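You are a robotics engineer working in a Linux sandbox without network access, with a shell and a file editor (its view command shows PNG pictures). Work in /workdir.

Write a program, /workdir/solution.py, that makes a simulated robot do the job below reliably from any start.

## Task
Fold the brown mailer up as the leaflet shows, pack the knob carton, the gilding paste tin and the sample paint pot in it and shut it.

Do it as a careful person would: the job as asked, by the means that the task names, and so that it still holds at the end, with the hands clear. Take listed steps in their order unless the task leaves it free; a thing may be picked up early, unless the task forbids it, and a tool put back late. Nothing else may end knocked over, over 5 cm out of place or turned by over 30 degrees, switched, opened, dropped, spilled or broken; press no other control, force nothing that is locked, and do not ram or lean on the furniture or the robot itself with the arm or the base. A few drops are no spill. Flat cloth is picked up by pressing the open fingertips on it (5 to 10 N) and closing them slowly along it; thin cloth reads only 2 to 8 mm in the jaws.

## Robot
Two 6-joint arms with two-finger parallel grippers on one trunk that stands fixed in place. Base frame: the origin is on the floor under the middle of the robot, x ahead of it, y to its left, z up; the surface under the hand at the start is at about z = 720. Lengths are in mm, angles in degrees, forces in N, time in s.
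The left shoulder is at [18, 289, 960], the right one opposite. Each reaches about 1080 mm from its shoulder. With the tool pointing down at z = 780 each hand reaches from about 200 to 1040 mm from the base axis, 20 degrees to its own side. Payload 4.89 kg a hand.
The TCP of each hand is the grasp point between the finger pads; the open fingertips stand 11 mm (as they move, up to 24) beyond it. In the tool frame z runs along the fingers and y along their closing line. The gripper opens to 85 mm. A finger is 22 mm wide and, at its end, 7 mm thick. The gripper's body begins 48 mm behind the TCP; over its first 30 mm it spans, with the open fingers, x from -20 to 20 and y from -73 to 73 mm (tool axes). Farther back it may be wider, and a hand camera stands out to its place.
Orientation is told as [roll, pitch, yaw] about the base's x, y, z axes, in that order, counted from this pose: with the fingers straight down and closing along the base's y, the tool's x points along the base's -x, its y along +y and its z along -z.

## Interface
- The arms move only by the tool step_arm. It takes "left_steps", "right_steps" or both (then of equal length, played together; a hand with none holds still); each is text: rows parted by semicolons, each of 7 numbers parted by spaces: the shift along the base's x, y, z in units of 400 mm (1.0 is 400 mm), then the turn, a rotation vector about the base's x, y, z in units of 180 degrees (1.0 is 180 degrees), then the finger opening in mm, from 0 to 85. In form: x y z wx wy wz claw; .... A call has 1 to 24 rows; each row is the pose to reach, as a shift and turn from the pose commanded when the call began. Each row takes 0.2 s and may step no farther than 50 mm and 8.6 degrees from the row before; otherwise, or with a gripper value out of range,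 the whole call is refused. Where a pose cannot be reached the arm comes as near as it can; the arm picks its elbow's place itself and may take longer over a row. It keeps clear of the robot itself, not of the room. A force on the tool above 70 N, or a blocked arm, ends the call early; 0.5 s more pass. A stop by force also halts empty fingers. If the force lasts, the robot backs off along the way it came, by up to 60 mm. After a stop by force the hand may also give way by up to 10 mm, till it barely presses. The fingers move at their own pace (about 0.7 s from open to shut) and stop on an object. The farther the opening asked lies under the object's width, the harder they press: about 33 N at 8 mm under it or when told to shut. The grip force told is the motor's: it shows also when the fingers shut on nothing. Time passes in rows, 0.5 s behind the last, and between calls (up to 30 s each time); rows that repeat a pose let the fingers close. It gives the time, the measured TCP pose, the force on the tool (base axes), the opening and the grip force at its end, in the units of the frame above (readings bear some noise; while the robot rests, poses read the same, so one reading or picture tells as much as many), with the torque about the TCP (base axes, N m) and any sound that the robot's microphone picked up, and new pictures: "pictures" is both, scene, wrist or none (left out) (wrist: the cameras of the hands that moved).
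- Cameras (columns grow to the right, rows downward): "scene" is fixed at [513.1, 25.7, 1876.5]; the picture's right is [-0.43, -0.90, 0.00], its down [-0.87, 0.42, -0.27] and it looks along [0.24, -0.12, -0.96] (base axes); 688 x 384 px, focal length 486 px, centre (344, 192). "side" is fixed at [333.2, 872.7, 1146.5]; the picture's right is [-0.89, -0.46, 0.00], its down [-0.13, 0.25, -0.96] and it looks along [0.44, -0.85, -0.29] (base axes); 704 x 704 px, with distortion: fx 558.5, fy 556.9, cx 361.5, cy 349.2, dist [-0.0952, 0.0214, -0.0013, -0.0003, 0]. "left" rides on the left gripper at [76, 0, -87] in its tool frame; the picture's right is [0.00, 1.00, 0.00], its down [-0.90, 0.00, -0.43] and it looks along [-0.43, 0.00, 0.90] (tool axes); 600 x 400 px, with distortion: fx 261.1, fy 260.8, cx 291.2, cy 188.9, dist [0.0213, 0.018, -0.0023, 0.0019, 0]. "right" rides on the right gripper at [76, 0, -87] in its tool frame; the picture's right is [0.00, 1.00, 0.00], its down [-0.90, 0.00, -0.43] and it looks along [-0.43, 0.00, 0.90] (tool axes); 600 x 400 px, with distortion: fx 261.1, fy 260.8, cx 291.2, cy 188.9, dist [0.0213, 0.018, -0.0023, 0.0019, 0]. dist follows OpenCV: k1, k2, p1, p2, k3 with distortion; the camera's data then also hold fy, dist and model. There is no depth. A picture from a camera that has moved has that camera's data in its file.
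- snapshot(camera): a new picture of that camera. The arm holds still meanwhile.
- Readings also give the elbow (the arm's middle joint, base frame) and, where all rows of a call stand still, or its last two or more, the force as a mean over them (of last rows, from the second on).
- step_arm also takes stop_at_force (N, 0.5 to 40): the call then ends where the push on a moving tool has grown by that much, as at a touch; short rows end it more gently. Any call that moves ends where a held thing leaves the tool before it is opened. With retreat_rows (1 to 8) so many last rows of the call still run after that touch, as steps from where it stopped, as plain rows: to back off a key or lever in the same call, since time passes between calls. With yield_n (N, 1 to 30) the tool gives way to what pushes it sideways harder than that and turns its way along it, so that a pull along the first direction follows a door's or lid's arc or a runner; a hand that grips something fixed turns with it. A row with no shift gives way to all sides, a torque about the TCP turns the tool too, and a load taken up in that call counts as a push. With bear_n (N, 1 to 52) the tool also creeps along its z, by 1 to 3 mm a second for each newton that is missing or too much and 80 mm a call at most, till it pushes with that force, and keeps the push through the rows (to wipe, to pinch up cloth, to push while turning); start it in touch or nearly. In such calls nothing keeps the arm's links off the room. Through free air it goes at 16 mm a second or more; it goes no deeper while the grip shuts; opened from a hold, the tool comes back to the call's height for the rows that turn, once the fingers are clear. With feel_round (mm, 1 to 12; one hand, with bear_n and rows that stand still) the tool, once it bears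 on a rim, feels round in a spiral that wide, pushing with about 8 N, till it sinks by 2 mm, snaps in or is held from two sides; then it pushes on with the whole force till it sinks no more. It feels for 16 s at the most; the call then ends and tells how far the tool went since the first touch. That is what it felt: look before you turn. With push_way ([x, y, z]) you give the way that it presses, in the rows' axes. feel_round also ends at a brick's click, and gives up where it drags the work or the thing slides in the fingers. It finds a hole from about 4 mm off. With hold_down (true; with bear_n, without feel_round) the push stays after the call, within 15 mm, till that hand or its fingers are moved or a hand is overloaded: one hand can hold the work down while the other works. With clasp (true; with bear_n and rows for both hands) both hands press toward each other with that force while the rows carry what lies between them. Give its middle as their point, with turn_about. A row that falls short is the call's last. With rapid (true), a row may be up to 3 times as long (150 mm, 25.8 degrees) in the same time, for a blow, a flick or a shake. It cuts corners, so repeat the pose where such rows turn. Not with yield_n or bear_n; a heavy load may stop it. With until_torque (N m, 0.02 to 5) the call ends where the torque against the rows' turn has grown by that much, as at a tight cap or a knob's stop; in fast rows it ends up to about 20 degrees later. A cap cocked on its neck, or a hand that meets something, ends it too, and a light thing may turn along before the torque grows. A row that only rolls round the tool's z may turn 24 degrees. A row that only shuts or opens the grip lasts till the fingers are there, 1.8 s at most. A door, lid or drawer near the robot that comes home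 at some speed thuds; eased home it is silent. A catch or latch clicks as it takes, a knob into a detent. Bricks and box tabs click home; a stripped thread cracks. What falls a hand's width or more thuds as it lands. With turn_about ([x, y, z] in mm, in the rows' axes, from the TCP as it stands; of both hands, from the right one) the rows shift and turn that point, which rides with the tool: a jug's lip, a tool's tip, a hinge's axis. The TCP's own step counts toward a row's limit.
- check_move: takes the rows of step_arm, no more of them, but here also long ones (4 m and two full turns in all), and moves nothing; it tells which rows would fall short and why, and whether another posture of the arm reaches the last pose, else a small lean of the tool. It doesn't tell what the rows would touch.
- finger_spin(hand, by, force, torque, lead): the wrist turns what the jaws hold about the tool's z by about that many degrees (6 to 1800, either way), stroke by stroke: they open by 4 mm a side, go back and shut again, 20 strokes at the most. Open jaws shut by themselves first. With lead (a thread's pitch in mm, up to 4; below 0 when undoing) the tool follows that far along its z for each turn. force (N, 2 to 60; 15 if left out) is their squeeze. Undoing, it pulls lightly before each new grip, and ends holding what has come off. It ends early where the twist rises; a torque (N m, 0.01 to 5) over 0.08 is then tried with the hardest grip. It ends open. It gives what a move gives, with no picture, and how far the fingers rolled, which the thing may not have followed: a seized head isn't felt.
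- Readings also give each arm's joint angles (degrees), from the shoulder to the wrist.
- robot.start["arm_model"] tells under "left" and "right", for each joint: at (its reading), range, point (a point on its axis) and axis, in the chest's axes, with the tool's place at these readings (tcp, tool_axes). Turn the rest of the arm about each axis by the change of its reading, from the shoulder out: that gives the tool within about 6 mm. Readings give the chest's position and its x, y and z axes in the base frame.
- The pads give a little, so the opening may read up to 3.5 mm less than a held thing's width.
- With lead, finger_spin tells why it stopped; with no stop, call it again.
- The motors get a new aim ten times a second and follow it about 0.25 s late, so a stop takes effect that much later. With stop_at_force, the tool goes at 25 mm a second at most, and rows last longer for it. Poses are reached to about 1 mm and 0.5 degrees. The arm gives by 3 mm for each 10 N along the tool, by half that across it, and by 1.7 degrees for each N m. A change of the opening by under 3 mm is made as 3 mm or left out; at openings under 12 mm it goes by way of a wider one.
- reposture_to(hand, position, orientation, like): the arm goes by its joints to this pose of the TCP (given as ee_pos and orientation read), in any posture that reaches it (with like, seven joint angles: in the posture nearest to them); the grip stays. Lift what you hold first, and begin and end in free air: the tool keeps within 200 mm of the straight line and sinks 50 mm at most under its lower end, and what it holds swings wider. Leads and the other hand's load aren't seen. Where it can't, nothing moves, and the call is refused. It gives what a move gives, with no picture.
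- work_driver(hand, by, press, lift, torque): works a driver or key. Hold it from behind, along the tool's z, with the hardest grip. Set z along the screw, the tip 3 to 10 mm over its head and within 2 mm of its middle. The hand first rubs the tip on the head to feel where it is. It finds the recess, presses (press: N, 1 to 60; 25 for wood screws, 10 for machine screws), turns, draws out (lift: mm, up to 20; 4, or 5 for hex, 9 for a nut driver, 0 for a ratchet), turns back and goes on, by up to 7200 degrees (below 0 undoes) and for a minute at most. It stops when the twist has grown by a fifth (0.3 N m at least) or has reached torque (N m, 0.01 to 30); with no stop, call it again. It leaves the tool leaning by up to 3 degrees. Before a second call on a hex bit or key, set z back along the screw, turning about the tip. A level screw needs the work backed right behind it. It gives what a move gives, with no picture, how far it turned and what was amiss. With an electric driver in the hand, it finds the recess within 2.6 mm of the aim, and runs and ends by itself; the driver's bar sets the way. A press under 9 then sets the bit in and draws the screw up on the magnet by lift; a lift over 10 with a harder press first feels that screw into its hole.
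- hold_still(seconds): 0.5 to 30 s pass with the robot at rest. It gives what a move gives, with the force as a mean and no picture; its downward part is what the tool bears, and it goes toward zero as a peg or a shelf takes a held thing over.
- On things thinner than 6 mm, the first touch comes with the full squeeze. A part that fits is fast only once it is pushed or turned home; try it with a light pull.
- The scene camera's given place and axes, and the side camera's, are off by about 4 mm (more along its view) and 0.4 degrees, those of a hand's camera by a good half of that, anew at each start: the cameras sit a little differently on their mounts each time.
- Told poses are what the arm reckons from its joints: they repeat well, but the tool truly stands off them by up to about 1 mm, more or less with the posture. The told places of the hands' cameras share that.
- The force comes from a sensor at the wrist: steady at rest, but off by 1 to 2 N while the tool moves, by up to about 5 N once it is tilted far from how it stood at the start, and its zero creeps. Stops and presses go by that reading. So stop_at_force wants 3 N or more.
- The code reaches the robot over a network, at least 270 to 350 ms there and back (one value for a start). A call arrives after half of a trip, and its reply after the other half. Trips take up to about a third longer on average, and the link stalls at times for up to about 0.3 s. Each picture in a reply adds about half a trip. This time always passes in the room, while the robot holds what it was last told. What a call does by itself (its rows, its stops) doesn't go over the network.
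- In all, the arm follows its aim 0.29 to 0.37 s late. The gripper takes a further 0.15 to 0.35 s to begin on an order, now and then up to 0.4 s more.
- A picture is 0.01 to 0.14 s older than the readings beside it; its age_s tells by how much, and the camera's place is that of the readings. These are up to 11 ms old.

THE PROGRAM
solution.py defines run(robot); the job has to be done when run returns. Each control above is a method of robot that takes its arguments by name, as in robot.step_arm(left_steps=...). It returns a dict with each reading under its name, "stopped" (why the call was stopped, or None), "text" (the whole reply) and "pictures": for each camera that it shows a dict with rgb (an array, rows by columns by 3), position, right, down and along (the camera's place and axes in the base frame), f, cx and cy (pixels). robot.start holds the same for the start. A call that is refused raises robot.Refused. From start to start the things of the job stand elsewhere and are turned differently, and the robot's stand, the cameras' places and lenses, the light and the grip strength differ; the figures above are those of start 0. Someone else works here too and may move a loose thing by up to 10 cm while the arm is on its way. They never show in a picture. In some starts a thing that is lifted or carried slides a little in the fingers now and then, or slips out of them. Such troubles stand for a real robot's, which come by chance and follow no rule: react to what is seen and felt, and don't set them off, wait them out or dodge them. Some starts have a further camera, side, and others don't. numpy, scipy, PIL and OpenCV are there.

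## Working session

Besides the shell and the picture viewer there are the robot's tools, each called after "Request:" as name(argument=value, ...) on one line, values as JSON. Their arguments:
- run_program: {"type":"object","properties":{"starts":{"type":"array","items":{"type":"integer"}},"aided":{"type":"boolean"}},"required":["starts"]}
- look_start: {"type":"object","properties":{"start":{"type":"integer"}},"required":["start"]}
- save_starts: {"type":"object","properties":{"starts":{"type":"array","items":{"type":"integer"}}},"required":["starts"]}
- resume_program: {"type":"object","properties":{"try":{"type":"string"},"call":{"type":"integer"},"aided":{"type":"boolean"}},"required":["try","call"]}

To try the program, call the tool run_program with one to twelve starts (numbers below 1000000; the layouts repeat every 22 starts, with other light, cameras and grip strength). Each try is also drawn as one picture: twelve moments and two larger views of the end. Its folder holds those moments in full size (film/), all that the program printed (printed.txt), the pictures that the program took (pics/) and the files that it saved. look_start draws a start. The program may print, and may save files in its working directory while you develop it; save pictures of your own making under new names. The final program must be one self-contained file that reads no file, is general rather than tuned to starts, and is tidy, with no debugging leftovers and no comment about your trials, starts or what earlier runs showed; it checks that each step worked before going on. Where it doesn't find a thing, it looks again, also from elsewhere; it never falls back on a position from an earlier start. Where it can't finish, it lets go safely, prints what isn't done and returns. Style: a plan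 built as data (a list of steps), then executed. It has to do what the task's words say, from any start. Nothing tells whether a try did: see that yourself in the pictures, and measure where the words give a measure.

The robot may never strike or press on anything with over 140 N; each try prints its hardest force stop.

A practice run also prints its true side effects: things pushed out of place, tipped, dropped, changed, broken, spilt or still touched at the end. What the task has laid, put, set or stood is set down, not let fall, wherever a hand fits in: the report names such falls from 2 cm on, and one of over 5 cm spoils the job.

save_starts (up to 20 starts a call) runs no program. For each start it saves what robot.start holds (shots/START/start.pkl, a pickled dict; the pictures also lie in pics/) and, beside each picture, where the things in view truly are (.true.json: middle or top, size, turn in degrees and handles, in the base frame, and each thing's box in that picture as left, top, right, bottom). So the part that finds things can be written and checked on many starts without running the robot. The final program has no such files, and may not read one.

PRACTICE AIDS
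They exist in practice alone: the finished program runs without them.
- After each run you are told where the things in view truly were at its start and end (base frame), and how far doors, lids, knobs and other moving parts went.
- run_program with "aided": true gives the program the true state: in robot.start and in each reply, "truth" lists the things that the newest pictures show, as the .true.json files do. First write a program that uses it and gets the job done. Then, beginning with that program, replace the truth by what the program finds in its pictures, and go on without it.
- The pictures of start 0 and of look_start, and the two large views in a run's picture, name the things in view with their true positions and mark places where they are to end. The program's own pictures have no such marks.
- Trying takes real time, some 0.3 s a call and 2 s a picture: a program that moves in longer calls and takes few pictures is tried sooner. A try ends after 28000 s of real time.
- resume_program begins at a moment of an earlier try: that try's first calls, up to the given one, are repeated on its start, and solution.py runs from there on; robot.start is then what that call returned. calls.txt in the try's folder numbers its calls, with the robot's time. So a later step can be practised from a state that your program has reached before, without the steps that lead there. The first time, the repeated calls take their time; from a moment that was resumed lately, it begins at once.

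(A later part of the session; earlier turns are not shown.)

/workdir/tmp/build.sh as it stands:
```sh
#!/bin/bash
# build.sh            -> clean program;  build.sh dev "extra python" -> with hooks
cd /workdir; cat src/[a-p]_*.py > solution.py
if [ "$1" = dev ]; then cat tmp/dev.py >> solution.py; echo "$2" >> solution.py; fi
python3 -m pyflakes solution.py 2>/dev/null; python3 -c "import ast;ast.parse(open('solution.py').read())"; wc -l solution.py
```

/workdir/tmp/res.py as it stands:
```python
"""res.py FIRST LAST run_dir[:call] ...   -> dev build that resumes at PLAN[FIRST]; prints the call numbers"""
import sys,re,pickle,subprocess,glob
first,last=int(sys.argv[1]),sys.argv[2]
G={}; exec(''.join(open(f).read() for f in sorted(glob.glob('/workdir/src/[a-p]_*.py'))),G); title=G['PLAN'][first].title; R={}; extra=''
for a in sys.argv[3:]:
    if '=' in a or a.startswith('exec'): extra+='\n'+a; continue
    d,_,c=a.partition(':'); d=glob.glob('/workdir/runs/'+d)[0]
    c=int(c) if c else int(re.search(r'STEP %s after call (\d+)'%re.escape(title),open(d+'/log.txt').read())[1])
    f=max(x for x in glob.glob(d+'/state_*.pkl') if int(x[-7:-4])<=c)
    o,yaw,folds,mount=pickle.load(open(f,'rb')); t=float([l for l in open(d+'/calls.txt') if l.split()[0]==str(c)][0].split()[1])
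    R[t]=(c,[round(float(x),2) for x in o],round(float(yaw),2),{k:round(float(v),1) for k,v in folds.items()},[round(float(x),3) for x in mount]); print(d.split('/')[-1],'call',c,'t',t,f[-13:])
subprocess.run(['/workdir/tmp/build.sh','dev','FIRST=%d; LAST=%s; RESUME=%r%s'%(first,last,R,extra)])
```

View /workdir/runs/090_start132/film.png

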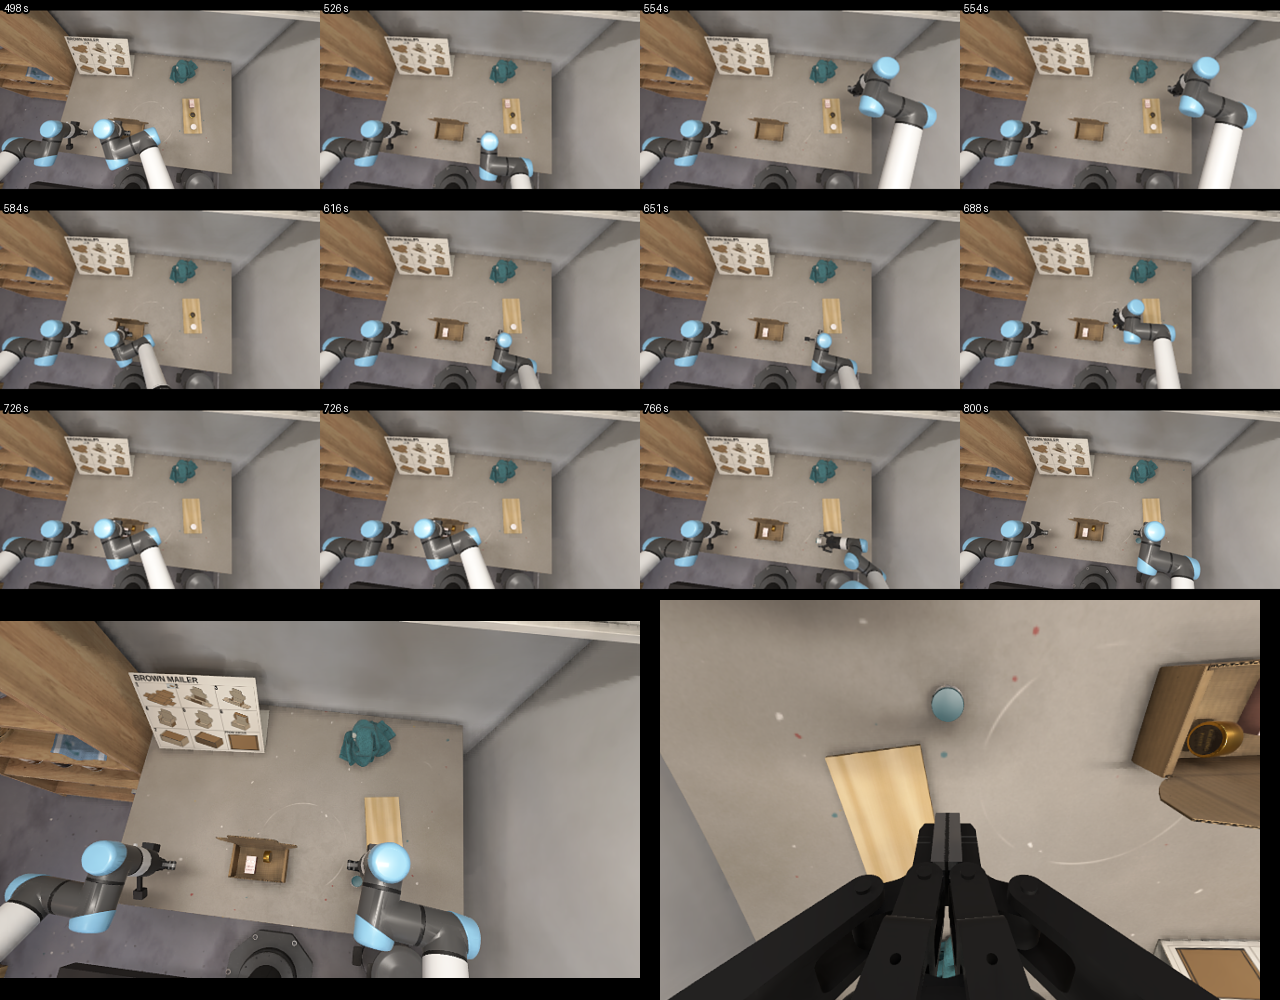

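```bash
cd /workdir; python3 tmp/res.py 12 None 090_start132:300
```

```text
1501 solution.py
090_start132 call 300 t 799.7 state_273.pkl
```

Request:
resume_program(try="090_start132", call=300, aided=true)

```text
start 132: the program ran to its end; ended at 980 s after 64 calls; force stops 0; side effects: none; picture: runs/091_start132/film.png
truly, at the start (base frame, mm): brown mailer middle [739.0, -103.0, 721.0], turned -107.0 degrees; knob carton middle [803.0, -414.0, 743.0], turned 97.0 degrees; brown mailer inside top [743.0, -104.0, 723.0], turned -107.0 degrees; gilding paste tin middle [719.0, -425.0, 739.0], turned 97.0 degrees; sample paint pot middle [635.0, -436.0, 745.0], turned 97.0 degrees; brown mailer left front ear middle [693.0, 32.0, 721.0], turned to -0.0 degrees (shut 90.0, open 0.0); brown mailer front wall middle [658.0, -78.0, 721.0], turned to 0.0 degrees (shut 90.0, open 0.0); brown mailer left outer wall middle [776.0, 14.0, 721.0], turned to -0.0 degrees (shut 90.0, open 0.0); brown mailer left wall top middle [785.0, 45.0, 721.0], turned to 0.0 degrees (shut 90.0, open 0.0); brown mailer left inner wall middle [795.0, 75.0, 721.0], turned to 0.0 degrees (shut 90.0, open 0.0); brown mailer right front ear middle [624.0, -187.0, 721.0], turned to -0.0 degrees (shut 90.0, open 0.0); brown mailer left back ear middle [854.0, -19.0, 721.0], turned to 0.0 degrees (shut 90.0, open 0.0); brown mailer back wall middle [821.0, -129.0, 721.0], turned to -0.0 degrees (shut 90.0, open 0.0); brown mailer right outer wall middle [702.0, -220.0, 721.0], turned to -0.0 degrees (shut 90.0, open 0.0); brown mailer right wall top middle [692.0, -251.0, 721.0], turned to 0.0 degrees (shut 90.0, open 0.0); order board middle [719.0, -425.0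, 724.0], turned 97.0 degrees
truly, at the end (base frame, mm): brown mailer middle [552.0, 0.0, 721.0], turned -89.0 degrees; knob carton middle [543.0, 31.0, 737.0], turned 91.0 degrees; brown mailer inside top [556.0, 0.0, 723.0], turned -89.0 degrees; gilding paste tin middle [577.0, -26.0, 744.0], turned 2.0 degrees; sample paint pot middle [528.0, -34.0, 743.0], turned 1.0 degrees; brown mailer left wall top middle [551.0, 90.0, 780.0], turned to 89.2 degrees (shut 90.0, open 0.0); brown mailer right wall top middle [554.0, -91.0, 779.0], turned to 92.3 degrees (shut 90.0, open 0.0); brown mailer left outer wall middle [551.0, 93.0, 751.0], turned to 89.5 degrees (shut 90.0, open 0.0); brown mailer left inner wall middle [551.0, 86.0, 751.0], turned to 90.1 degrees (shut 90.0, open 0.0); brown mailer right outer wall middle [554.0, -94.0, 751.0], turned to 89.5 degrees (shut 90.0, open 0.0); brown mailer right front ear middle [522.0, -91.0, 749.0], turned to 89.5 degrees (shut 90.0, open 0.0); brown mailer left lid wing middle [552.0, 77.0, 756.0], turned to 103.2 degrees (shut 90.0, open 0.0); brown mailer right inner wall middle [554.0, -87.0, 751.0], turned to 87.0 degrees (shut 90.0, open 0.0); brown mailer right lid wing middle [554.0, -78.0, 756.0], turned to 101.7 degrees (shut 90.0, open 0.0); brown mailer right back ear middle [585.0, -90.0, 749.0], turned to 89.5 degrees (shut 90.0, open 0.0); brown mailer lid middle [553.0, 0.0, 777.0], turned to 91.5 degrees (shut 90.0, open 0.0)
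truly, parts that move: brown mailer left front ear turns from 90 (shut) to 0 (open) degrees: -0 at the start, -0 to 89.5 on the way, 89.5 at the end; brown mailer front wall turns from 90 (shut) to 0 (open) degrees: 0 at the start, 0 to 89.5 on the way, 89.3 at the end; brown mailer left outer wall turns from 90 (shut) to 0 (open) degrees: -0 at the start, -0 to 89.5 on the way, 89.5 at the end; brown mailer left wall top turns from 90 (shut) to 0 (open) degrees: 0 at the start, 0 to 89.3 on the way, 89.2 at the end; brown mailer left inner wall turns from 90 (shut) to 0 (open) degrees: 0 at the start, 0 to 90.1 on the way, 90.1 at the end; brown mailer right front ear turns from 90 (shut) to 0 (open) degrees: -0 at the start, -0 to 89.8 on the way, 89.5 at the end; brown mailer left back ear turns from 90 (shut) to 0 (open) degrees: 0 at the start, 0 to 89.5 on the way, 89.5 at the end; brown mailer back wall turns from 90 (shut) to 0 (open) degrees: -0 at the start, -0 to 91.3 on the way, 90.9 at the end
pack the sample paint pot
fold the lid's wings and tuck
shut the lid
The mailer is folded, packed and shut.
sim 980 real 458 calls 364
```

```bash
cd /workdir; tmp/build.sh; awk 'length>100{print FILENAME": "FNR": "length}' solution.py; python3 -m pyflakes solution.py 2>&1 | head; cat src/b_vision.py src/e_place.py
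```

```text
1416 solution.py
solution.py: 409: 101
solution.py: 593: 102
solution.py: 648: 101
solution.py: 735: 103
solution.py: 745: 102
solution.py: 886: 102
solution.py: 940: 105
solution.py: 962: 103
solution.py: 994: 102
solution.py: 1015: 101
solution.py: 1031: 101
python3.13: No module named pyflakes

# ---------------------------------------------------------------- seeing the mailer

CARD_WARMTH = 0.33  # log(red / blue) of the card, over that of the grey table
BENCH = ((400, 900), (-650, 420))  # the part of the table that is searched, in x and y


def finger_mask(opening):
    """The part of a hand camera's picture that the fingers take up."""
    right = [(36 + 1.25 * opening, 198), (58 + 1.6 * opening, 248), (320, 362 - 0.5 * opening),
             (320, 420)]
    return np.int32(symmetric(right)) + (292, 0)


class View:
    """One picture, freed of distortion, with its colours judged against the table's."""

    def __init__(self, picture, opening=None):
        self.lens = np.array([[picture["f"], 0, picture["cx"]],
                              [0, picture.get("fy", picture["f"]), picture["cy"]], [0, 0, 1]])
        self.told_position = np.array(picture["position"], float)
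        self.told_axes = np.array([picture[key] for key in ("right", "down", "along")], float)
        self.remount(np.zeros(6))
        distortion = np.array(picture.get("dist", [0] * 5), float)
        rgb = np.asarray(picture["rgb"], np.float32)
        self.rgb = cv2.undistort(rgb, self.lens, distortion)
        clear = cv2.undistort(np.ones(rgb.shape[:2], np.float32), self.lens, distortion)
        if opening is not None:
            cv2.fillPoly(clear, [finger_mask(opening)], 0)
        self.clear = clear > 0.99
        self.colour = np.log(cv2.GaussianBlur(self.rgb, (0, 0), 0.8) + 4)
        self.colour -= self.table_colour()
        warmth = self.colour[..., 0] - self.colour[..., 2]
        greyish = (warmth > -0.2) & (self.colour.mean(axis=2) > np.log(0.38))
        card = np.clip((warmth - 0.55 * CARD_WARMTH) / 0.1, -1, 1)
        self.card = (card * self.clear * ((card > 0) | greyish)).astype(np.float32)
        self.cloth = (self.clear & (warmth < -0.35)).astype(np.float32)

    def remount(self, error):
        """Correct the camera's told place by a shift and a turn in its own axes."""
        self.position = self.told_position + error[:3] @ self.told_axes
        self.axes = cv2.Rodrigues(np.radians(error[3:]))[0] @ self.told_axes

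    def project(self, points):
        seen = (points - self.position) @ self.axes.T @ self.lens.T
        return seen[..., :2] / np.maximum(seen[..., 2:], 1.0)

    def cast(self, points, z):
        """Where the lines of sight through the points meet the level z."""
        rays = points - self.position
        return self.position + rays * (z - self.position[2]) / np.minimum(rays[:, 2:], -20)

    @staticmethod
    def sample(image, pixels):
        """The image between its pixels; zero outside it."""
        where = [pixels[..., 1], pixels[..., 0]]
        if image.ndim == 2:
            return map_coordinates(image, where, order=1, output=np.float32)
        return np.stack([map_coordinates(image[..., k], where, order=1) for k in range(3)], -1)

    def table_colour(self):
        """The log colour of the table: the least warm of the large, lit areas on the bench."""
        pixels = self.project(grid(*BENCH, 6, TABLE)).reshape(-1, 2)
        colours = self.sample(self.colour, pixels[self.sample(self.clear, pixels) > 0.99])
        require(len(colours) > 100, "the table is not in view")
        light = colours.mean(axis=1)
        colours = colours[light > np.percentile(light, 80) - 0.45]
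        warmth = colours[:, 0] - colours[:, 2]
        levels = np.arange(-0.4, 1.2, 0.01)
        votes = (np.abs(warmth - levels[:, None]) < 0.03).sum(axis=1)
        level = levels[np.argmax(votes > 0.45 * votes.max())]
        return np.median(colours[np.abs(warmth - level - 0.03) < 0.06], axis=0)

    def silhouette(self, mailer):
        mask = np.zeros(self.card.shape, np.uint8)
        for corners in mailer.faces():
            pixels = np.clip(self.project(corners), -5000, 5000)
            cv2.fillConvexPoly(mask, cv2.convexHull(np.int32(pixels * 16)), 1, shift=4)
        return mask

    def agreement(self, mailer):
        """Card-coloured pixels that the mailer would cover, less table-coloured ones."""
        return cv2.mean(self.card * self.silhouette(mailer))[0] * self.card.size

    def outline(self, mailer):
        """The rim points in the picture, moved out by the card's thickness, and their normals."""
        points, outward, normal = mailer.rims()
        pixels = self.project(points)
        across = (self.project(points + np.cross(normal, outward)) - pixels)[:, ::-1] * (1, -1)
        across /= np.linalg.norm(across, axis=1, keepdims=True) + 1e-9
        across *= np.sign(((self.project(points + outward) - pixels) * across).sum(1))[:, None]
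        thickness = np.abs(((self.project(points + normal * CARD / 2) - pixels) * across).sum(1))
        return pixels + across * thickness[:, None], across

    def edges(self, mailer, span):
        """Search across the mailer's expected silhouette for the step from card to table.

        Gives the rim points that found one, where, their normals, and how many were tried.
        """
        pixels, across = self.outline(mailer)
        mask = self.silhouette(mailer)
        tried = np.ones(len(pixels), bool)
        for distance in (2.5, 6):
            tried &= self.sample(mask, pixels + across * distance) < 0.3
        for distance in (-4, 4):
            tried &= np.abs(self.sample(self.card, pixels + across * distance)) > 0.05
        index = np.flatnonzero(tried)
        pixels, across = pixels[index, None], across[index, None]
        offsets = np.arange(-span - 3, span + 3.1, 0.5)
        profile = self.sample(self.card, pixels + across * offsets[:, None])
        profile = uniform_filter1d(profile, 5, axis=1)
        step = np.minimum(profile[:, :-12], 1) - profile[:, 12:]
        sharp = profile[:, 4:-8] - profile[:, 8:-4]
        best = np.argmax(step + 0.5 * sharp - 0.3 * np.abs(offsets[6:-6]) / span, axis=1)
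        pixels = pixels + across * offsets[6:-6][best][:, None, None]
        colours = self.sample(self.rgb, pixels + across * np.arange(-4, 4.1, 0.5)[:, None])
        inside, outside = colours[:, :2].mean(1), colours[:, -2:].mean(1)
        share = np.einsum("nkc,nc->nk", colours - outside[:, None], inside - outside)
        share = np.clip(share / (((inside - outside) ** 2).sum(1)[:, None] + 1), 0, 1)
        found = pixels[:, 0] + across[:, 0] * (share[:, 2:-2].sum(1) * 0.5 - 3.25)[:, None]
        good = step[np.arange(len(best)), best] > 1.3
        return index[good], found[good], across[good, 0], len(index)


def grid(xs, ys, pitch, z):
    x, y = np.meshgrid(np.arange(*xs, pitch), np.arange(*ys, pitch), indexing="ij")
    return np.dstack([x, y, np.full(x.shape, z)])


def search_place(views, mailer, spins, pitch=4):
    """The place and turn in which the mailer best covers what is card-coloured."""
    places = grid((150, 1250), (-800, 700), pitch, TABLE + CARD)
    seen = np.array([view.sample(view.card, view.project(places)) for view in views])
    evidence = (seen.sum(0) / np.maximum((seen != 0).sum(0), 1)).astype(np.float32)
    half, best = 300 // pitch, (-np.inf, None)
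    for spin in spins:
        shape = np.zeros((2 * half + 1,) * 2, np.float32)
        for corners in mailer.changed(spin=spin).faces():
            corners = views[0].cast(corners, TABLE + CARD) - mailer.origin
            outline = np.int32((corners[:, 1::-1] / pitch + half) * 16)
            cv2.fillConvexPoly(shape, cv2.convexHull(outline), 1, shift=4)
        template = 2 * shape - cv2.dilate(shape, np.ones((13, 13), np.uint8))
        scores = cv2.matchTemplate(evidence, template, cv2.TM_CCORR)
        row, column = np.unravel_index(scores.argmax(), scores.shape)
        if scores.max() > best[0]:
            shift = places[row + half, column + half] - mailer.origin
            best = (scores.max(), mailer.changed(shift[:2], spin))
    return best[1]


def search_folds(view, mailer, names):
    """Try each doubtful crease at all angles and keep the one that explains the picture."""
    for name in [*names] * 2:
        trials = [mailer] + [mailer.changed(folds={name: angle}) for angle in range(0, 101, 5)]
        mailer = max(trials, key=lambda trial: view.agreement(trial) + 60 * (trial is mailer))
    return mailer


def fit_mailer(views, mailer, loose=(), mount=None, spans=(14, 8, 4, 2, 2)):
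    """Fit the mailer's place and its loose creases to the edges in the views.

    With a mount error given, that is fitted as well. Gives the mailer, the mount error and the
    share of the expected silhouette that was found where the fit puts it.
    """
    def trial(x):
        for view in views if mount is not None else ():
            view.remount(x[-6:])
        return mailer.changed(x[:2], x[2], {name: mailer.folds[name] + change
                                            for name, change in zip(loose, x[3:])})

    def misses(x):
        moved = trial(x)
        return np.concatenate([((view.outline(moved)[0][index] - found) * across).sum(1)
                               for view, (index, found, across, _) in zip(views, edges)])

    spread = [30, 30, 10] + [4] * len(loose) + ([] if mount is None else [1] * 3 + [0.1] * 3)
    stiffness = 1 / np.array(spread, float) ** 2
    x = np.r_[np.zeros(3 + len(loose)), [] if mount is None else mount]
    for span in spans:
        edges = [view.edges(trial(x), span) for view in views]
        miss = misses(x)
        slopes = np.column_stack([(misses(x + 0.05 * e) - miss) / 0.05 for e in np.eye(len(x))])
        change = np.zeros(len(x))
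        for _ in range(6):
            weighted = slopes.T / (1 + ((miss + slopes @ change) / (0.3 * span)) ** 2)
            change = -np.linalg.solve(weighted @ slopes + np.diag(stiffness),
                                      weighted @ miss + stiffness * x)
        x = x + change
    share = (np.abs(misses(x)) < 1.6).sum() / max(sum(edge[3] for edge in edges), 40)
    return trial(x), x[-6:], share


# ---------------------------------------------------------------- seeing the goods

Top = namedtuple("Top", "width length height tone")  # a round top has no length
Sighting = namedtuple("Sighting", "score place azimuth")


def top_outline(top):
    if top.length is None:
        return [top.width / 2 * heading(azimuth)[:2] for azimuth in range(0, 360, 6)]
    return symmetric([(top.length / 2, -top.width / 2), (top.length / 2, top.width / 2)])


def tone_match(colour, tone):
    """How well log colours, taken against the table's, suit a tone: 1 at best."""
    pale = np.clip((colour[..., 2] - np.log(0.55)) / 0.2, -1, 1)
    gold = np.clip((colour[..., 1] - colour[..., 2] - 0.25) / 0.1, -2, 1)
    return {"pale": pale, "dark": -pale, "gold": gold}[tone]


def find_top(view, top, floor, middle, radius, pitch, taken=()):
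    """The best match for a good's top: by its outline, and a little by its tone.

    It is sought near middle, but not at the places that other goods have taken.
    """
    half = int(40 / pitch)
    places = grid(*[(c - radius - 40, c + radius + 40) for c in middle[:2]], pitch,
                  TABLE + floor + top.height)
    pixels = view.project(places)
    colour = view.sample(view.colour, pixels)
    dx, dy = np.gradient(cv2.GaussianBlur(colour, (0, 0), 0.8), axis=(0, 1))
    strength = (dx * dx + dy * dy).sum(2) + 0.05 ** 2
    clear = cv2.erode(view.sample(view.clear, pixels), np.ones((5, 5))) > 0.99
    features = np.dstack([(dx * dx - dy * dy).sum(2) / strength, 2 * (dx * dy).sum(2) / strength,
                          tone_match(colour, top.tone), np.sqrt(strength)]) * clear[..., None]
    points, normals = rim_points(top_outline(top), pitch)
    middles = places[half:-half, half:-half] - top.height * UP
    free = np.all([np.linalg.norm(middles - place, axis=2) > 28 for place in taken], axis=0)
    best = None
    for azimuth in np.arange(0, 180, 2 * pitch) if top.length else [0]:
        axes = turn(UP, azimuth)[:2, :2]
        nx, ny = (normals @ axes.T).T
        template = np.zeros((2 * half + 1, 2 * half + 1, 4), np.float32)
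        for channel, scale, weight in ((0, 1, nx * nx - ny * ny), (1, 1, 2 * nx * ny),
                                       (2, 0.8, 0.15), (3, 1, 0.3)):
            cells = np.rint(scale * points @ axes.T / pitch + half).astype(int)
            np.add.at(template, (*cells.T, channel), weight / len(points))
        scores = cv2.matchTemplate(features.astype(np.float32), template, cv2.TM_CCORR) * free
        if best is None or scores.max() > best.score:
            best = Sighting(scores.max(), middles.reshape(-1, 3)[scores.argmax()], azimuth)
    return best


# ---------------------------------------------------------------- laying the blank square

PIVOT = (0, 45)  # the middle of the flat blank's weight
# Pairs of edge points, each with the way to push there, that turn the blank anticlockwise.
COUPLES = [(((185, -52.5), 90), ((-185, 52.5), -90)),
           (((76.5, 243), 180), ((-141, -80), 0)),
           (((70, -114), 90), ((-109, 206.5), -70))]


def find_blank(job):
    """Find the flat blank anywhere on the bench, then measure it from above."""
    if job.mailer is STATION:
        views = [job.arms.view(name, job.arms.robot.start) for name in ("scene", "right", "left")]
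        job.mailer = search_place(views, STATION, range(0, 360, 4))
    job.arms.frame = STATION
    job.arms.travel({LEFT: [shifted(parked(LEFT), (-40, 0, 60))]})
    for offset in ((0, -30, 330), (80, -120, 360), (-60, -60, 290)):
        middle = STATION.local(job.mailer.point(*PIVOT))
        view = job.view_from(Pose(middle + offset, upright(), 0))
        mailer, _, share = fit_mailer([view], job.mailer, mount=job.mount)
        if share < GOOD_FIT:
            found = search_place([view, job.arms.view("scene")], job.mailer, range(0, 360, 4))
            mailer, _, share = fit_mailer([view], found, mount=job.mount)
        if share >= GOOD_FIT:
            job.mailer = mailer
            return view
    raise Setback("the blank is not to be seen")


def cloth_on(mailer, view):
    """If a cloth lies over the blank's edge, a spot on it that is clear of the blank."""
    points, outward, _ = mailer.rims()
    covered = view.sample(view.cloth, view.project(points + 3 * outward)) > 0.5
    if covered.sum() < 2:
        return None
    middle = points[covered].mean(axis=0)
    spots = np.array([middle + radius * heading(azimuth)
                      for radius in (22, 30, 40) for azimuth in range(0, 360, 15)])
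    spots = spots[[np.linalg.norm(points - spot, axis=1).min() > 19 for spot in spots]]
    depth = view.sample(cv2.GaussianBlur(view.cloth, (0, 0), 5), view.project(spots + 10 * UP))
    return spots[np.argmax(depth - 0.01 * np.linalg.norm(spots - middle, axis=1))]


def misplacement(mailer):
    """How far the blank has to be shifted, and turned, to lie at the station."""
    return (STATION.point(*PIVOT) - mailer.point(*PIVOT)) @ STATION.axes, wrap(-90 - mailer.yaw)


def drag_blank(arms, mailer, shift, cloth):
    """Pull the blank along under the shut fingertips, which slip a little on it.

    A cloth that lies on it is pinned meanwhile, so that it stays where it is.
    """
    side = RIGHT if cloth is None else LEFT
    if cloth is not None:
        arms.hold_down(RIGHT, *STATION.local(cloth)[:2], tilted(-60, 25, -90), 15, thickness=45)
    start = STATION.local(mailer.point(0, 30, CARD)) + 12 * unit(shift)
    arms.travel({side: [aim(start + 80 * UP, upright(), 0), aim(start + 8 * UP, upright())]})
    require(arms.touch(side, aim(start - 5 * UP, upright())), "no card under the hand")
    pressed = shifted(arms.pose(side), -UP * (6 if cloth is None else 14))
    arms.move({side: [pressed, shifted(pressed, shift / 0.72), STAY]}, 20)
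    arms.back_off(side)
    if cloth is not None:
        arms.back_off(RIGHT, 150)


def turn_blank(arms, mailer, angle):
    """Turn the blank about its middle, pushing on two cut edges, as far as the hands can."""
    choices = []
    for couple in COUPLES:
        couple = [((np.sign(angle) * u, v), way if angle > 0 else 180 - way)
                  for (u, v), way in couple]
        couple.sort(key=lambda push: -mailer.point(*push[0])[1])
        x, y, _ = mailer.point(*couple[0][0]) - mailer.point(*couple[1][0])
        skew = np.degrees(np.arctan2(-x, y))
        part = np.clip(skew + angle, -55, 55) - skew
        if abs(skew) <= 55:
            choices.append((abs(angle - part) + 0.01 * max(abs(skew), abs(skew + part)), part, couple))
    _, part, couple = min(choices, key=lambda choice: choice[0])

    def paths(*moments):
        """Each moment: the turn so far, the fingertips' gap to the edges, and their height."""
        poses = {side: [] for side in HAND}
        for side, (spot, way) in zip(HAND, couple):
            camera = way + 180 * round((180 - mailer.yaw - part / 2 - way) / 180)
            for spin, gap, height in moments:
                tip = (*spot, levels[side] + height) - (11 + gap) * heading(way) - (*PIVOT, 0)
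                poses[side].append(aim(turn(UP, spin) @ tip + (*PIVOT, 0), upright(camera + spin), 0))
        return poses

    arms.frame, levels = mailer, dict.fromkeys(HAND, 0)
    arms.travel(paths((0, 14, 90), (0, 14, 8)))
    for side, (low,) in paths((0, 14, -5)).items():
        require(arms.touch(side, low), "no table under the hand")
        levels[side] = arms.pose(side).position[2] - REACH
        require(levels[side] < 6, "something is in the way")
    spins = np.linspace(0, part, int(abs(part) / 4) + 2)
    arms.move(paths((0, 14, 0.6), (0, 0, 0.6)), 4)
    arms.move(paths(*[(spin, 0, 0.6) for spin in spins], (part, 0, 0.6)), 14)
    arms.travel(paths((part, 5, 3), (part, 10, 130)))


def lay_square(job):
    for _ in range(10):
        view = find_blank(job)
        shift, angle = misplacement(job.mailer)
        if np.linalg.norm(shift) > (40 if abs(angle) > 4 else 25):
            drag_blank(job.arms, job.mailer, shift, cloth_on(job.mailer, view))
            job.mailer = job.mailer.changed((STATION.axes @ shift)[:2])
        elif abs(angle) > 4:
            turn_blank(job.arms, job.mailer, angle)
        else:
            job.arms.frame = job.mailer
            return
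    raise Setback("the blank does not come square")


def calibrate(job):
    """See the blank from three sides: what does not agree is the error of the camera's mount."""
    require(job.arms.frame is job.mailer is not STATION, "the blank does not lie square")
    views = [job.view_from(pose) for pose in (Pose((0, 10, 300), upright(-90), 0),
                                              Pose((0, 50, 260), upright(90), 0),
                                              Pose((20, 30, 220), upright(0), 0))]
    mailer, mount, share = fit_mailer(views, job.mailer, mount=job.mount)
    require(share >= FAIR_FIT, "the views of the blank do not agree")
    job.mailer, job.arms.frame, job.mount = mailer, mailer, mount
```

```bash
cd /workdir; cat src/f_fold.py src/h_shut.py src/p_plan.py
```

```text
# ---------------------------------------------------------------- folding the tray

FLAP = ("outer wall", "wall top", "inner wall")


def both(side, angle, *names):
    return {f"{HAND[side]} {name}": angle for name in names}


def at_edge(hinge, azimuth, radius, angle, lean, above=0):
    """The fingertips' leading edge at a panel that points to azimuth and is raised by angle."""
    raised = turn(heading(azimuth - 90), angle)
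    point = np.array([*hinge, CARD / 2]) + raised @ (radius * heading(azimuth) + above * UP)
    return aim(point, tilted(azimuth, lean, azimuth), 0, (-11, 0, REACH))


def pry(arms, side, hinge, azimuth, length, angle, force):
    """Lift a flat panel by its cut edge: the fingertips press on that, and friction takes it up."""
    def edge(angle, beyond, above):
        return at_edge(hinge, azimuth, length + beyond, angle, 2, above)

    outward = heading(azimuth)
    arms.travel({side: [edge(0, 8, 70), edge(0, 8, 6)]})
    zero = arms.force(side)
    require(arms.touch(side, edge(0, 8, -5)), "no table under the hand")
    level = (arms.pose(side).position - edge(0, 8, -1.1).position) * UP
    bite = force / 3.5
    for _ in range(4):
        arms.move({side: [shifted(edge(0, -bite, -1), level), STAY, STAY]}, 4)
        lack = force - (arms.force(side) - zero) @ outward
        if abs(lack) < 2.5:
            break
        bite += np.clip(lack / 3, -3, 4)
    offset = level - outward * (bite - force / 3)
    arms.move({side: [shifted(edge(a, -force / 3, -1), offset) for a in range(5, angle + 1, 5)]}, 4)
    arms.travel({side: [shifted(edge(angle, 15, 0), offset)]}, 10)


def swing(hinge, azimuth, length, angles, leans, overlap):
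    """Poses in which the fingertips, a little way under a panel, push it up through the angles."""
    poses = []
    for angle in angles:
        lean = np.interp(angle, *leans)
        slant = min(angle + lean, 90)
        pose = at_edge(hinge, azimuth, length - overlap * sind(slant), angle, lean,
                       -CARD / 2 - overlap * cosd(slant))
        lowest = min((pose.position + pose.axes @ (x, 0, REACH))[2] for x in (-11, 11))
        poses.append(shifted(pose, max(0, 3 - lowest) * UP))
    return poses


def fold_front_wall(job):
    arms, wall, leans = job.arms, ((25, -56.5), -90), ((30, 70), (0, 45))
    arms.hold_down(LEFT, 0, 30, tilted(160, 30, -90), 45, brace=(0, -0.2))
    if job.mailer.folds["front wall"] < 12:
        pry(arms, RIGHT, *wall, 57.5, 45, 22)
    else:
        arms.travel({RIGHT: [at_edge(*wall, 75, 0, 0, 90)]})
    push = swing(*wall, 57.5, [15, 25, 40, 55, 70, 85, 100, 115, 133, 133], leans, 10)
    arms.move({RIGHT: [at_edge(*wall, 69.5, 0, 0, 4), *push]}, 12)
    arms.travel({RIGHT: [*swing(*wall, 57.5, [110, 90, 70, 60], leans, 10),
                         aim((40, -110, 110), upright())]}, 25)
    job.park(RIGHT)
    arms.back_off(LEFT)


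def start_back_crease(job):
    """The back wall has no free edge: pin it, and tip the base up by the front wall instead."""
    def tipped(angle, opening=None):
        axes = tilted(90, 0.6 * angle, 0)
        return aim((40, 56.5 - 113 * cosd(angle), CARD / 2 + 113 * sind(angle)), axes, opening,
                   (0, 0, 38))

    arms = job.arms
    arms.hold_down(LEFT, -55, 90, tilted(140, 30, 180), 25)
    arms.travel({RIGHT: [shifted(tipped(0, 85), 70 * UP), tipped(0)]})
    require(arms.grip(RIGHT, 0) > 1, "the front wall is not between the fingers")
    arms.move({RIGHT: [tipped(angle) for angle in (10, 20, 30, 40, 50, 60, 70, 70, 55, 40)]}, 15,
              carrying=True)
    arms.back_off(LEFT, 150)
    arms.move({RIGHT: [tipped(angle) for angle in (30, 20, 10, 0)],
               LEFT: [aim((-220, 0, 150), tilted(180, 40, -90))]}, 15)
    arms.grip(RIGHT, 60)
    arms.back_off(RIGHT)


def hold_flap(arms, side):
    arms.hold_down(side, side * 132, 0, tilted(90 - 90 * side, 38, -90), 25)


def fold_back_wall(job):
    """Push the lid over from behind, which folds the crease below it."""
    def behind(angle):
        gap = CARD / 2 + 11 * sind(angle) + max(37 * cosd(angle), -5 * cosd(angle))
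        return aim((108, 56.5 + 128 * cosd(angle) + gap * sind(angle),
                    max(12, CARD / 2 + 128 * sind(angle) - gap * cosd(angle))), axes)

    arms, axes = job.arms, tilted(0, 45, -90)
    hold_flap(arms, LEFT)
    arms.travel({RIGHT: [aim((200, 130, 130), axes, 0), aim((155, 180, 14), axes)]}, 25)
    arms.move({RIGHT: [behind(a) for a in (15, 25, 35, 45, 60, 75, 90, 105, 120, 130, 139, 139)]}, 25)
    arms.travel({RIGHT: [*map(behind, (120, 100, 80, 60)), aim((200, 130, 110), axes)]}, 30)
    arms.back_off(LEFT)


# Fingertip paths round the ears of one side: u, v, z, and the wrist's lean along u and v.
BACK_EAR = [(185, 100, 80, 45, 0), (128, 95, 16, 45, 0), (130, 60, 16, 42, -8),
            (122, 35, 16, 35, -15), (100, 20, 14, 15, -22), (75, 22, 14, 5, -22),
            (60, 32, 14, 0, -20), (56, 39, 14, 0, -15), (72, 20, 14, 0, -15),
            (65, -5, 90, 0, -12), (128, -60, 100, 0, 0)]
FRONT_EAR = [(140, -110, 90, 15, -10), (128, -95, 14, 15, -10), (130, -60, 14, 25, -10),
             (122, -35, 16, 32, 0), (100, -20, 15, 25, 8), (75, -22, 14, 12, 10),
             (60, -32, 14, 0, 10), (56, -39, 14, 0, 8), (72, -20, 14, 0, 0), (65, -5, 90, 0, 0)]


def fold_ears(job, side):
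    arms = job.arms
    hold_flap(arms, -side)
    for name, path in (("back ear", BACK_EAR), ("front ear", FRONT_EAR)):
        if job.mailer.folds[f"{HAND[side]} {name}"] < 65:
            poses = [aim((side * u, v, z),
                         tilted(np.degrees(np.arctan2(lv, side * lu)), np.hypot(lu, lv), -90), 0)
                     for u, v, z, lu, lv in path]
            arms.travel({side: poses[:2]})
            arms.move({side: poses[2:8]}, 14)
            arms.travel({side: poses[8:]}, 25)
    arms.back_off(-side)


def caging(side, outer, inner, along, opening):
    """The fingers round the inner wall of a side flap, so far along it from its crease.

    Outer and inner wall rise at the given angles, and the latter lies on the lower finger.
    """
    def rising(angle):
        return np.array([side * cosd(angle), 0, sind(angle)])

    tip = (side * 93.3, 0, CARD / 2) + 64.7 * rising(outer) + along * rising(inner)
    return aim(tip + 4 * rising(inner - 90), tilted(0, side * (90 - max(inner, 40)), -90), opening,
               (0, -side * opening / 2, reach(opening)))


def raise_flap(job, side):
    """Lift the long side flap off the table and crease it at the base."""
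    arms, azimuth = job.arms, 90 - 90 * side
    outer, top, inner = (job.mailer.folds[name] for name in both(side, 0, *FLAP))
    arms.hold_down(-side, -side * 20, 0, tilted(azimuth + 180, 9, -90), 40,
                   brace=(side * 0.15, 0), height=100)
    inner += outer + top
    if inner < 12:
        pry(arms, side, (side * 154.6, 0), azimuth, 58.9, 55, 17)
        outer, inner = 0, 23
    beside, inner = caging(side, outer, inner - 11, 68, 40), max(inner, 40)
    arms.travel({side: [shifted(beside, 70 * UP), beside]})
    arms.move({side: [caging(side, outer, inner, 16, opening) for opening in (40, 30, 20, 9, 9, 9)]}, 10)
    arms.move({side: [caging(side, angle, np.interp(angle, [outer, 90], [inner, 90]), 16, 9)
                      for angle in np.linspace(outer, 99, 12)] + [STAY] * 2}, 12)
    arms.travel({side: [caging(side, 80, 85, 16, 9), caging(side, 60, 75, 16, 30),
                        caging(side, 50, 70, 100, 30)]}, 20)
    arms.back_off(-side, 100)


def hold_ears(arms, side):
    """Stand front and back wall upright by pressing down on the tops of their ears.

    Gives the pose in which the fingers just rest there.
    """
    def on_ears(wall):
        slant, lean = wall - 50, np.interp(wall, [72, 88], [0, 10])
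        opening = min(85, 2 * (52 - 61.5 * sind(slant)))
        v = (56.5 - 54.5 * sind(slant)) * sind(lean) / max(np.tan(np.radians(slant)), 0.3)
        u = np.interp(wall, [62, 82], [95, 88])
        return aim((side * u, v, CARD / 2 + 54.5 * cosd(slant)),
                   tilted(-90, lean, 90 - 90 * side), opening, (0, 0, reach(opening)))

    least = min(arms.frame.folds["front wall"], arms.frame.folds["back wall"]) - 6
    path = [on_ears(max(wall, least)) for wall in (55, 55, 58, 62, 66, 70, 74, 78, 82, 86, 90, 92, 92)]
    arms.travel({side: [shifted(path[0], height * UP) for height in (90, 14)]})
    zero = arms.force(side)
    arms.move({side: [shifted(pose, -2 * UP) for pose in path for _ in range(2)]
               + [shifted(path[-1], -16 * UP), STAY]}, 4)
    require((arms.force(side) - zero)[2] > 20, "the fingers slipped off the ears")
    return path[-1]


def over_wall(u, z, opening, pitch=15):
    return aim((u, 0, z), pitched(pitch) @ upright(), opening)


def hold_wall(arms, side, pitch=15):
    """Hold the tray down by its finished side wall."""
    arms.travel({side: [over_wall(side * 90, z, 36, pitch) for z in (100, 24)]})
    require(5 < arms.grip(side, 0) < 16, "the side wall is not between the fingers")
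    arms.bear(side, 25)


def release_wall(arms, side):
    arms.pushes.pop(side)
    arms.grip(side, 36)


def astride(side, u, z, opening, lean):
    """The outer fingertip at u and z, the fingers closing across a side wall."""
    return aim((side * u, 0, z), pitched(15) @ tilted(0, side * lean, -90), opening,
               (0, -side * opening / 2, reach(opening)))


# The shut fingertips' way under a raised flap, and then over it: u, z, and the lean outwards.
UNDER_FLAP = [(200, 18, 26), (185, 28, 34), (160, 36, 42), (135, 44, 45), (112, 51, 40), (96, 52, 30)]
OVER_FLAP = [(107, 52, 25), (103, 68, 18), (100, 75, 10), (89, 73, 3), (86, 68, 0), (83, 62, 0),
             (82, 58, 0), (78, 62, 0), (68, 64, 0), (68, 64, 0), (85, 75, 5), (150, 80, 25)]


def bend_flap(job, side):
    """Push a raised flap up against the ears, and crease it over their tops."""
    def under_flap(u, z, lean):
        azimuth = 90 - 90 * side
        return aim((side * u, 0, z), pitched(15 * (u < 120)) @ tilted(azimuth, lean, azimuth), 0,
                   (-11, 0, REACH))

    arms = job.arms
    arms.travel({side: [under_flap(230, 90, 18), under_flap(*UNDER_FLAP[0])]})
    arms.move({side: [under_flap(*row) for row in UNDER_FLAP]}, 14)
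    arms.move({side: [astride(side, u, z, 0, lean) for u, z, lean in OVER_FLAP]}, 8)
    job.mailer = job.mailer.changed(folds=dict(zip(both(side, 0, *FLAP), (50, 45, 35))))


# The outer fingertip's u and z, the opening, and the lean outwards. That finger keeps the outer
# wall up against the ears, while the inner one rolls the flap over and down.
RAISE = [(185, 29, 48, 48), (135, 36, 48, 48), (112, 44, 48, 48), (97, 47, 48, 46), (97, 47, 48, 30),
         (97, 46, 48, 15)]
ROLL = [(98, 45, 48, 3), (98, 38, 44, 0), (98, 27, 36, 0), (97, 17, 30, 0), (96, 13, 24, 0),
        (95, 13, 17, 0)]


def roll_wall(job, side):
    """Roll the flap over the ears, pinch it, and stroke it down until its tabs click in.

    Front and back wall have to lean out a little while the flap swings down between them.
    """
    def press_ears(depth):
        if side == LEFT:
            arms.move({RIGHT: [shifted(on_ears, -depth * UP), STAY]}, 4)

    def pinched(opening):
        arms.move({side: [astride(side, 95, 13, opening, 0)] * 4 + [astride(side, 90, 13, 0, 0)]}, 8)
        return arms.grip(side, 0) < 12

    arms = job.arms
    on_ears = (hold_ears if side == LEFT else hold_wall)(arms, -side)
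    if job.mailer.folds[f"{HAND[side]} wall top"] < 25:
        bend_flap(job, side)
    beside = astride(side, *RAISE[0])
    arms.travel({side: [shifted(beside, (side * 30, 0, 50)), beside]})
    arms.move({side: [astride(side, *row) for row in RAISE]}, 12)
    press_ears(0)
    arms.move({side: [pose for row in ROLL for pose in (astride(side, *row), STAY, STAY)]}, 8)
    require(any(map(pinched, (11, 26, 26))), "the inner wall has not come down")
    for depth in (16, 5, 4):
        if not arms.clicks:
            arms.move({side: [shifted(arms.pose(side), -depth * UP), STAY]}, 3)
    arms.ease(side)
    if not arms.clicks:
        press_ears(18)
    arms.grip(side, 40)
    arms.travel({side: [over_wall(side * 90, 85, 40), over_wall(side * 90, 75, 0, 12),
                        STAY, STAY, over_wall(side * 90, 70, 0, 12)]})
    arms.move({side: [over_wall(side * 90, 50, 0, 12), STAY]}, 4)
    if not arms.clicks:
        press_ears(0)
        arms.move({side: [over_wall(side * 90, 44, 0, 12), STAY]}, 3)
    arms.back_off(side, 50)
    press_ears(-10)
    if side == RIGHT:
        release_wall(arms, LEFT)
    arms.back_off(-side)


# ---------------------------------------------------------------- shutting the lid

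LID_HINGE = (57.5, 59.7)  # v and z
LID_LENGTH, LID_HALF_WIDTH = 109.7, 81.7


def by_lid(u, along, ahead, angle=0):
    """A point so far along the lid from its hinge, and so far ahead of its inner side."""
    return np.array([u, *LID_HINGE]) + pitched(angle) @ (0, -ahead, along)


def at_wing(side, beyond, ahead, opening, along=56):
    """From the side, with the front finger's pad so far beyond the wing's crease and ahead."""
    azimuth = 90 - 90 * side
    return aim(by_lid(side * (LID_HALF_WIDTH + beyond), along, ahead - opening / 2),
               tilted(azimuth, 55, azimuth), opening, (0, 0, reach(opening)))


# Fingertip paths: beyond the crease, ahead of the lid, and for the pinch the opening.
WING_SWEEP = [(37, -22), (36, 0), (32, 16), (22, 28), (10, 35), (-2, 36), (-13, 34), (-13, 34)]
WING_PINCH = [(25, 29, 45), (-2, 29, 45), (-14, 28, 45), (-24, 21, 40), (-31, 12, 30),
              (-33, 8, 14), (-33, 4.5, 6)]
TUCK = [(36, -5), (31, 10), (21, 22), (10, 29), (0, 33), (-9, 35), (-9, 35)]


def pinch_wing(arms, side):
    """Sweep a wing round, then press it flat against the lid, so that it rests turned well in."""
    arms.travel({side: [at_wing(side, 110, -22, 0, 90), at_wing(side, *WING_SWEEP[0], 0)]})
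    arms.move({side: [at_wing(side, *row, 0) for row in WING_SWEEP[1:]]}, 10)
    arms.travel({side: [at_wing(side, 45, 20, 0), at_wing(side, 50, 29, 45), STAY, STAY]}, 20)
    arms.move({side: [at_wing(side, *row) for row in WING_PINCH]}, 10)
    require(2 < arms.grip(side, 0) < 14, "the wing is not between the fingers")


def release_wing(arms, side):
    arms.move({side: [at_wing(side, -33, 15, 30)] * 4
               + [at_wing(side, -20, 28, 50), at_wing(side, 40, 28, 50)]}, 15)


def fold_lid_flaps(job):
    """Fold the wings and the tuck forward. The left hand steadies the lid by its wing."""
    def at_tuck(beyond, ahead, u=-5):
        return aim(by_lid(u, LID_LENGTH + beyond, ahead), upright(0), 0)

    arms = job.arms
    hold_wall(arms, RIGHT, 32)
    pinch_wing(arms, LEFT)
    release_wall(arms, RIGHT)
    arms.back_off(RIGHT)
    arms.travel({RIGHT: [over_wall(230, 110, 45)]})
    pinch_wing(arms, RIGHT)
    release_wing(arms, RIGHT)
    arms.travel({RIGHT: [at_wing(RIGHT, 60, -10, 0, 190), at_tuck(75, -25, 20), at_tuck(36, -20)]})
    arms.move({RIGHT: [at_tuck(*row) for row in TUCK]}, 10)
    arms.travel({RIGHT: [at_tuck(15, 35), at_tuck(70, 25), at_tuck(70, 25, 200)]}, 25)
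    release_wing(arms, LEFT)


FROM_THE_SIDE = [Pose((190, 25, 320), tilted(0, 24, -90), 0),
                 Pose((220, -10, 300), tilted(0, 30, -90), 0)]


def check_lid_flaps(job):
    """The wings show from above; lid and tuck, which stand edge on there, from the side."""
    wings = {"left wing": 100, "right wing": 100}
    job.look(wings | {"tuck": 50})
    job.look({"lid": 0, "tuck": 50}, FROM_THE_SIDE)
    require(min(map(job.mailer.folds.get, wings)) > 85, "a wing is not turned in")
    require(job.mailer.folds["tuck"] > 35, "the tuck is not folded")


# The lid's angle, and where the front finger holds the tuck: beyond the lid's end and ahead.
ARC = [(10, -4, 29), (20, -5, 29), (30, -6, 29), (40, -8, 28), (50, -10, 28), (58, -11, 28),
       (62, -11, 28), (65, -12, 28), (67, -13, 28), (69, -14, 28)]
# The lid's angle, how far along it the rear finger presses, the opening, and the wrist's pitch.
PRESS = [(72, 82, 44, 20), (80, 85, 44, 0), (86, 85, 44, -8), (89, 92, 20, -8), (90, 100, 0, 0)]


def shut_lid(job):
    """Lead the lid over by its corner, the tuck held in; once that is inside, press it home."""
    def at_corner(angle, beyond, ahead, slack=1):
        opening = (max(ahead, 28) + 1.5) / cosd(angle / 2) + slack
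        return aim(by_lid(-5, LID_LENGTH + beyond, ahead, angle), pitched(angle / 2) @ upright(0),
                   opening, (0, opening / 2, reach(opening)))

    def on_lid(angle, along, opening, pitch):
        return aim(by_lid(-5, along, -CARD / 2, angle), pitched(pitch) @ upright(0), opening,
                   (0, -opening / 2, reach(opening)))

    def behind(gap, z=25, u=-5):
        return aim((u, 68.2 + gap, z), tilted(125, 45, 125), 0)

    arms, start = job.arms, np.clip(job.mailer.folds["lid"], 0, 55)
    arms.travel({LEFT: [behind(50, 110, -190), behind(40, 60), behind(8)],
                 RIGHT: [shifted(parked(RIGHT), 120 * UP)]})
    arms.travel({RIGHT: [at_corner(start, 75, 10, 15)]})
    arms.move({LEFT: [behind(-1)],
               RIGHT: [at_corner(start, *row)
                       for row in ((55, 15, 15), (32, 26, 15), (10, 30, 10), (-3, 30, 4))]}, 10)
    arms.move({RIGHT: [at_corner(*row) for row in ARC if row[0] > start] + [STAY] * 2}, 6)
    arms.move({RIGHT: [pose for row in PRESS for pose in (on_lid(*row), STAY, STAY)]}, 8)
    arms.touch(RIGHT, shifted(arms.pose(RIGHT), -12 * UP), 20)
    arms.back_off(RIGHT)
    arms.travel({LEFT: [behind(40, 80)]})


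def check_shut(job):
    """A lid that was pressed home and whose tuck is not inside springs half open again."""
    job.look({"lid": 90, "tuck": 90}, FROM_THE_SIDE)
    require(job.mailer.folds["lid"] > 76, "the lid is not shut")


# ---------------------------------------------------------------- the plan

Step = namedtuple("Step", "title action check")
TRIES = 4


def folded(angles):
    """The check that the creases rest at about the given angles, or beyond."""
    def check(job):
        job.look(angles)
        short = [name for name, angle in angles.items() if job.mailer.folds[name] < angle - 15]
        require(not short, f"not folded far enough: {', '.join(short)}")
    return check


def check_rolled(job, side):
    """Locked tabs are heard rather than seen; but only they keep the walls upright."""
    if job.arms.clicks:
        job.mailer = job.mailer.changed(folds=both(side, 90, *FLAP, "front ear", "back ear"))
    folded(both(side, 90, "outer wall") | {"front wall": 90, "back wall": 90})(job)
    require(job.arms.clicks, "the tabs have not clicked in")


PLAN = [
    Step("lay the blank square", lay_square, calibrate),
    Step("fold the front wall up", fold_front_wall, folded({"front wall": 72})),
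    Step("start the back wall's crease", start_back_crease, folded({"back wall": 28})),
    Step("fold the back wall up", fold_back_wall, folded({"back wall": 66})),
    *(Step(f"fold the {HAND[side]} ears in", partial(fold_ears, side=side),
           folded(both(side, 85, "front ear", "back ear"))) for side in (RIGHT, LEFT)),
    *(Step(f"raise the {HAND[side]} flap", partial(raise_flap, side=side),
           folded(both(side, 45, "outer wall") | both(side, 10, "wall top", "inner wall")))
      for side in (RIGHT, LEFT)),
    *(Step(f"roll the {HAND[side]} wall in", partial(roll_wall, side=side),
           partial(check_rolled, side=side))
      for side in (LEFT, RIGHT)),
    *(Step(f"pack the {good.name}", partial(pack, good=good), partial(check_packed, good=good))
      for good in GOODS),
    Step("fold the lid's wings and tuck", fold_lid_flaps, check_lid_flaps),
    Step("shut the lid", shut_lid, check_shut),
]


def release(arms, side):
    """Set down what the hand carries, and open it if it is shut on something."""
    arms.ease(side)
    width, opening = arms.width(side), arms.aims[side].opening
    if 25 < opening < width - 1:
        set_down(arms, side, 90, width + 6)
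    elif 2 < width < 25 or opening < width - 1:
        arms.grip(side, min(width + 25, 85))


def let_go(arms):
    for action in (release, Arms.back_off):
        for side in HAND:
            try:
                action(arms, side)
            except (Setback, arms.robot.Refused) as trouble:
                print(f"  while letting go: {trouble}")


def carry_out(job, step):
    job.arms.clicks = 0
    for _ in range(TRIES):
        print(step.title)
        try:
            step.action(job)
        except Setback as setback:
            print(f"  setback: {setback}")
            let_go(job.arms)
        try:
            return step.check(job)
        except Setback as setback:
            print(f"  check failed: {setback}")
    raise Setback(f"{TRIES} tries did not do it")


def run(robot):
    job = Job(robot)
    for index, step in enumerate(PLAN):
        try:
            carry_out(job, step)
        except (Setback, robot.Refused) as trouble:
            print(f"Giving up ({trouble}). Not done: {'; '.join(s.title for s in PLAN[index:])}.")
            let_go(job.arms)
            return
    print("The mailer is folded, packed and shut.")
```

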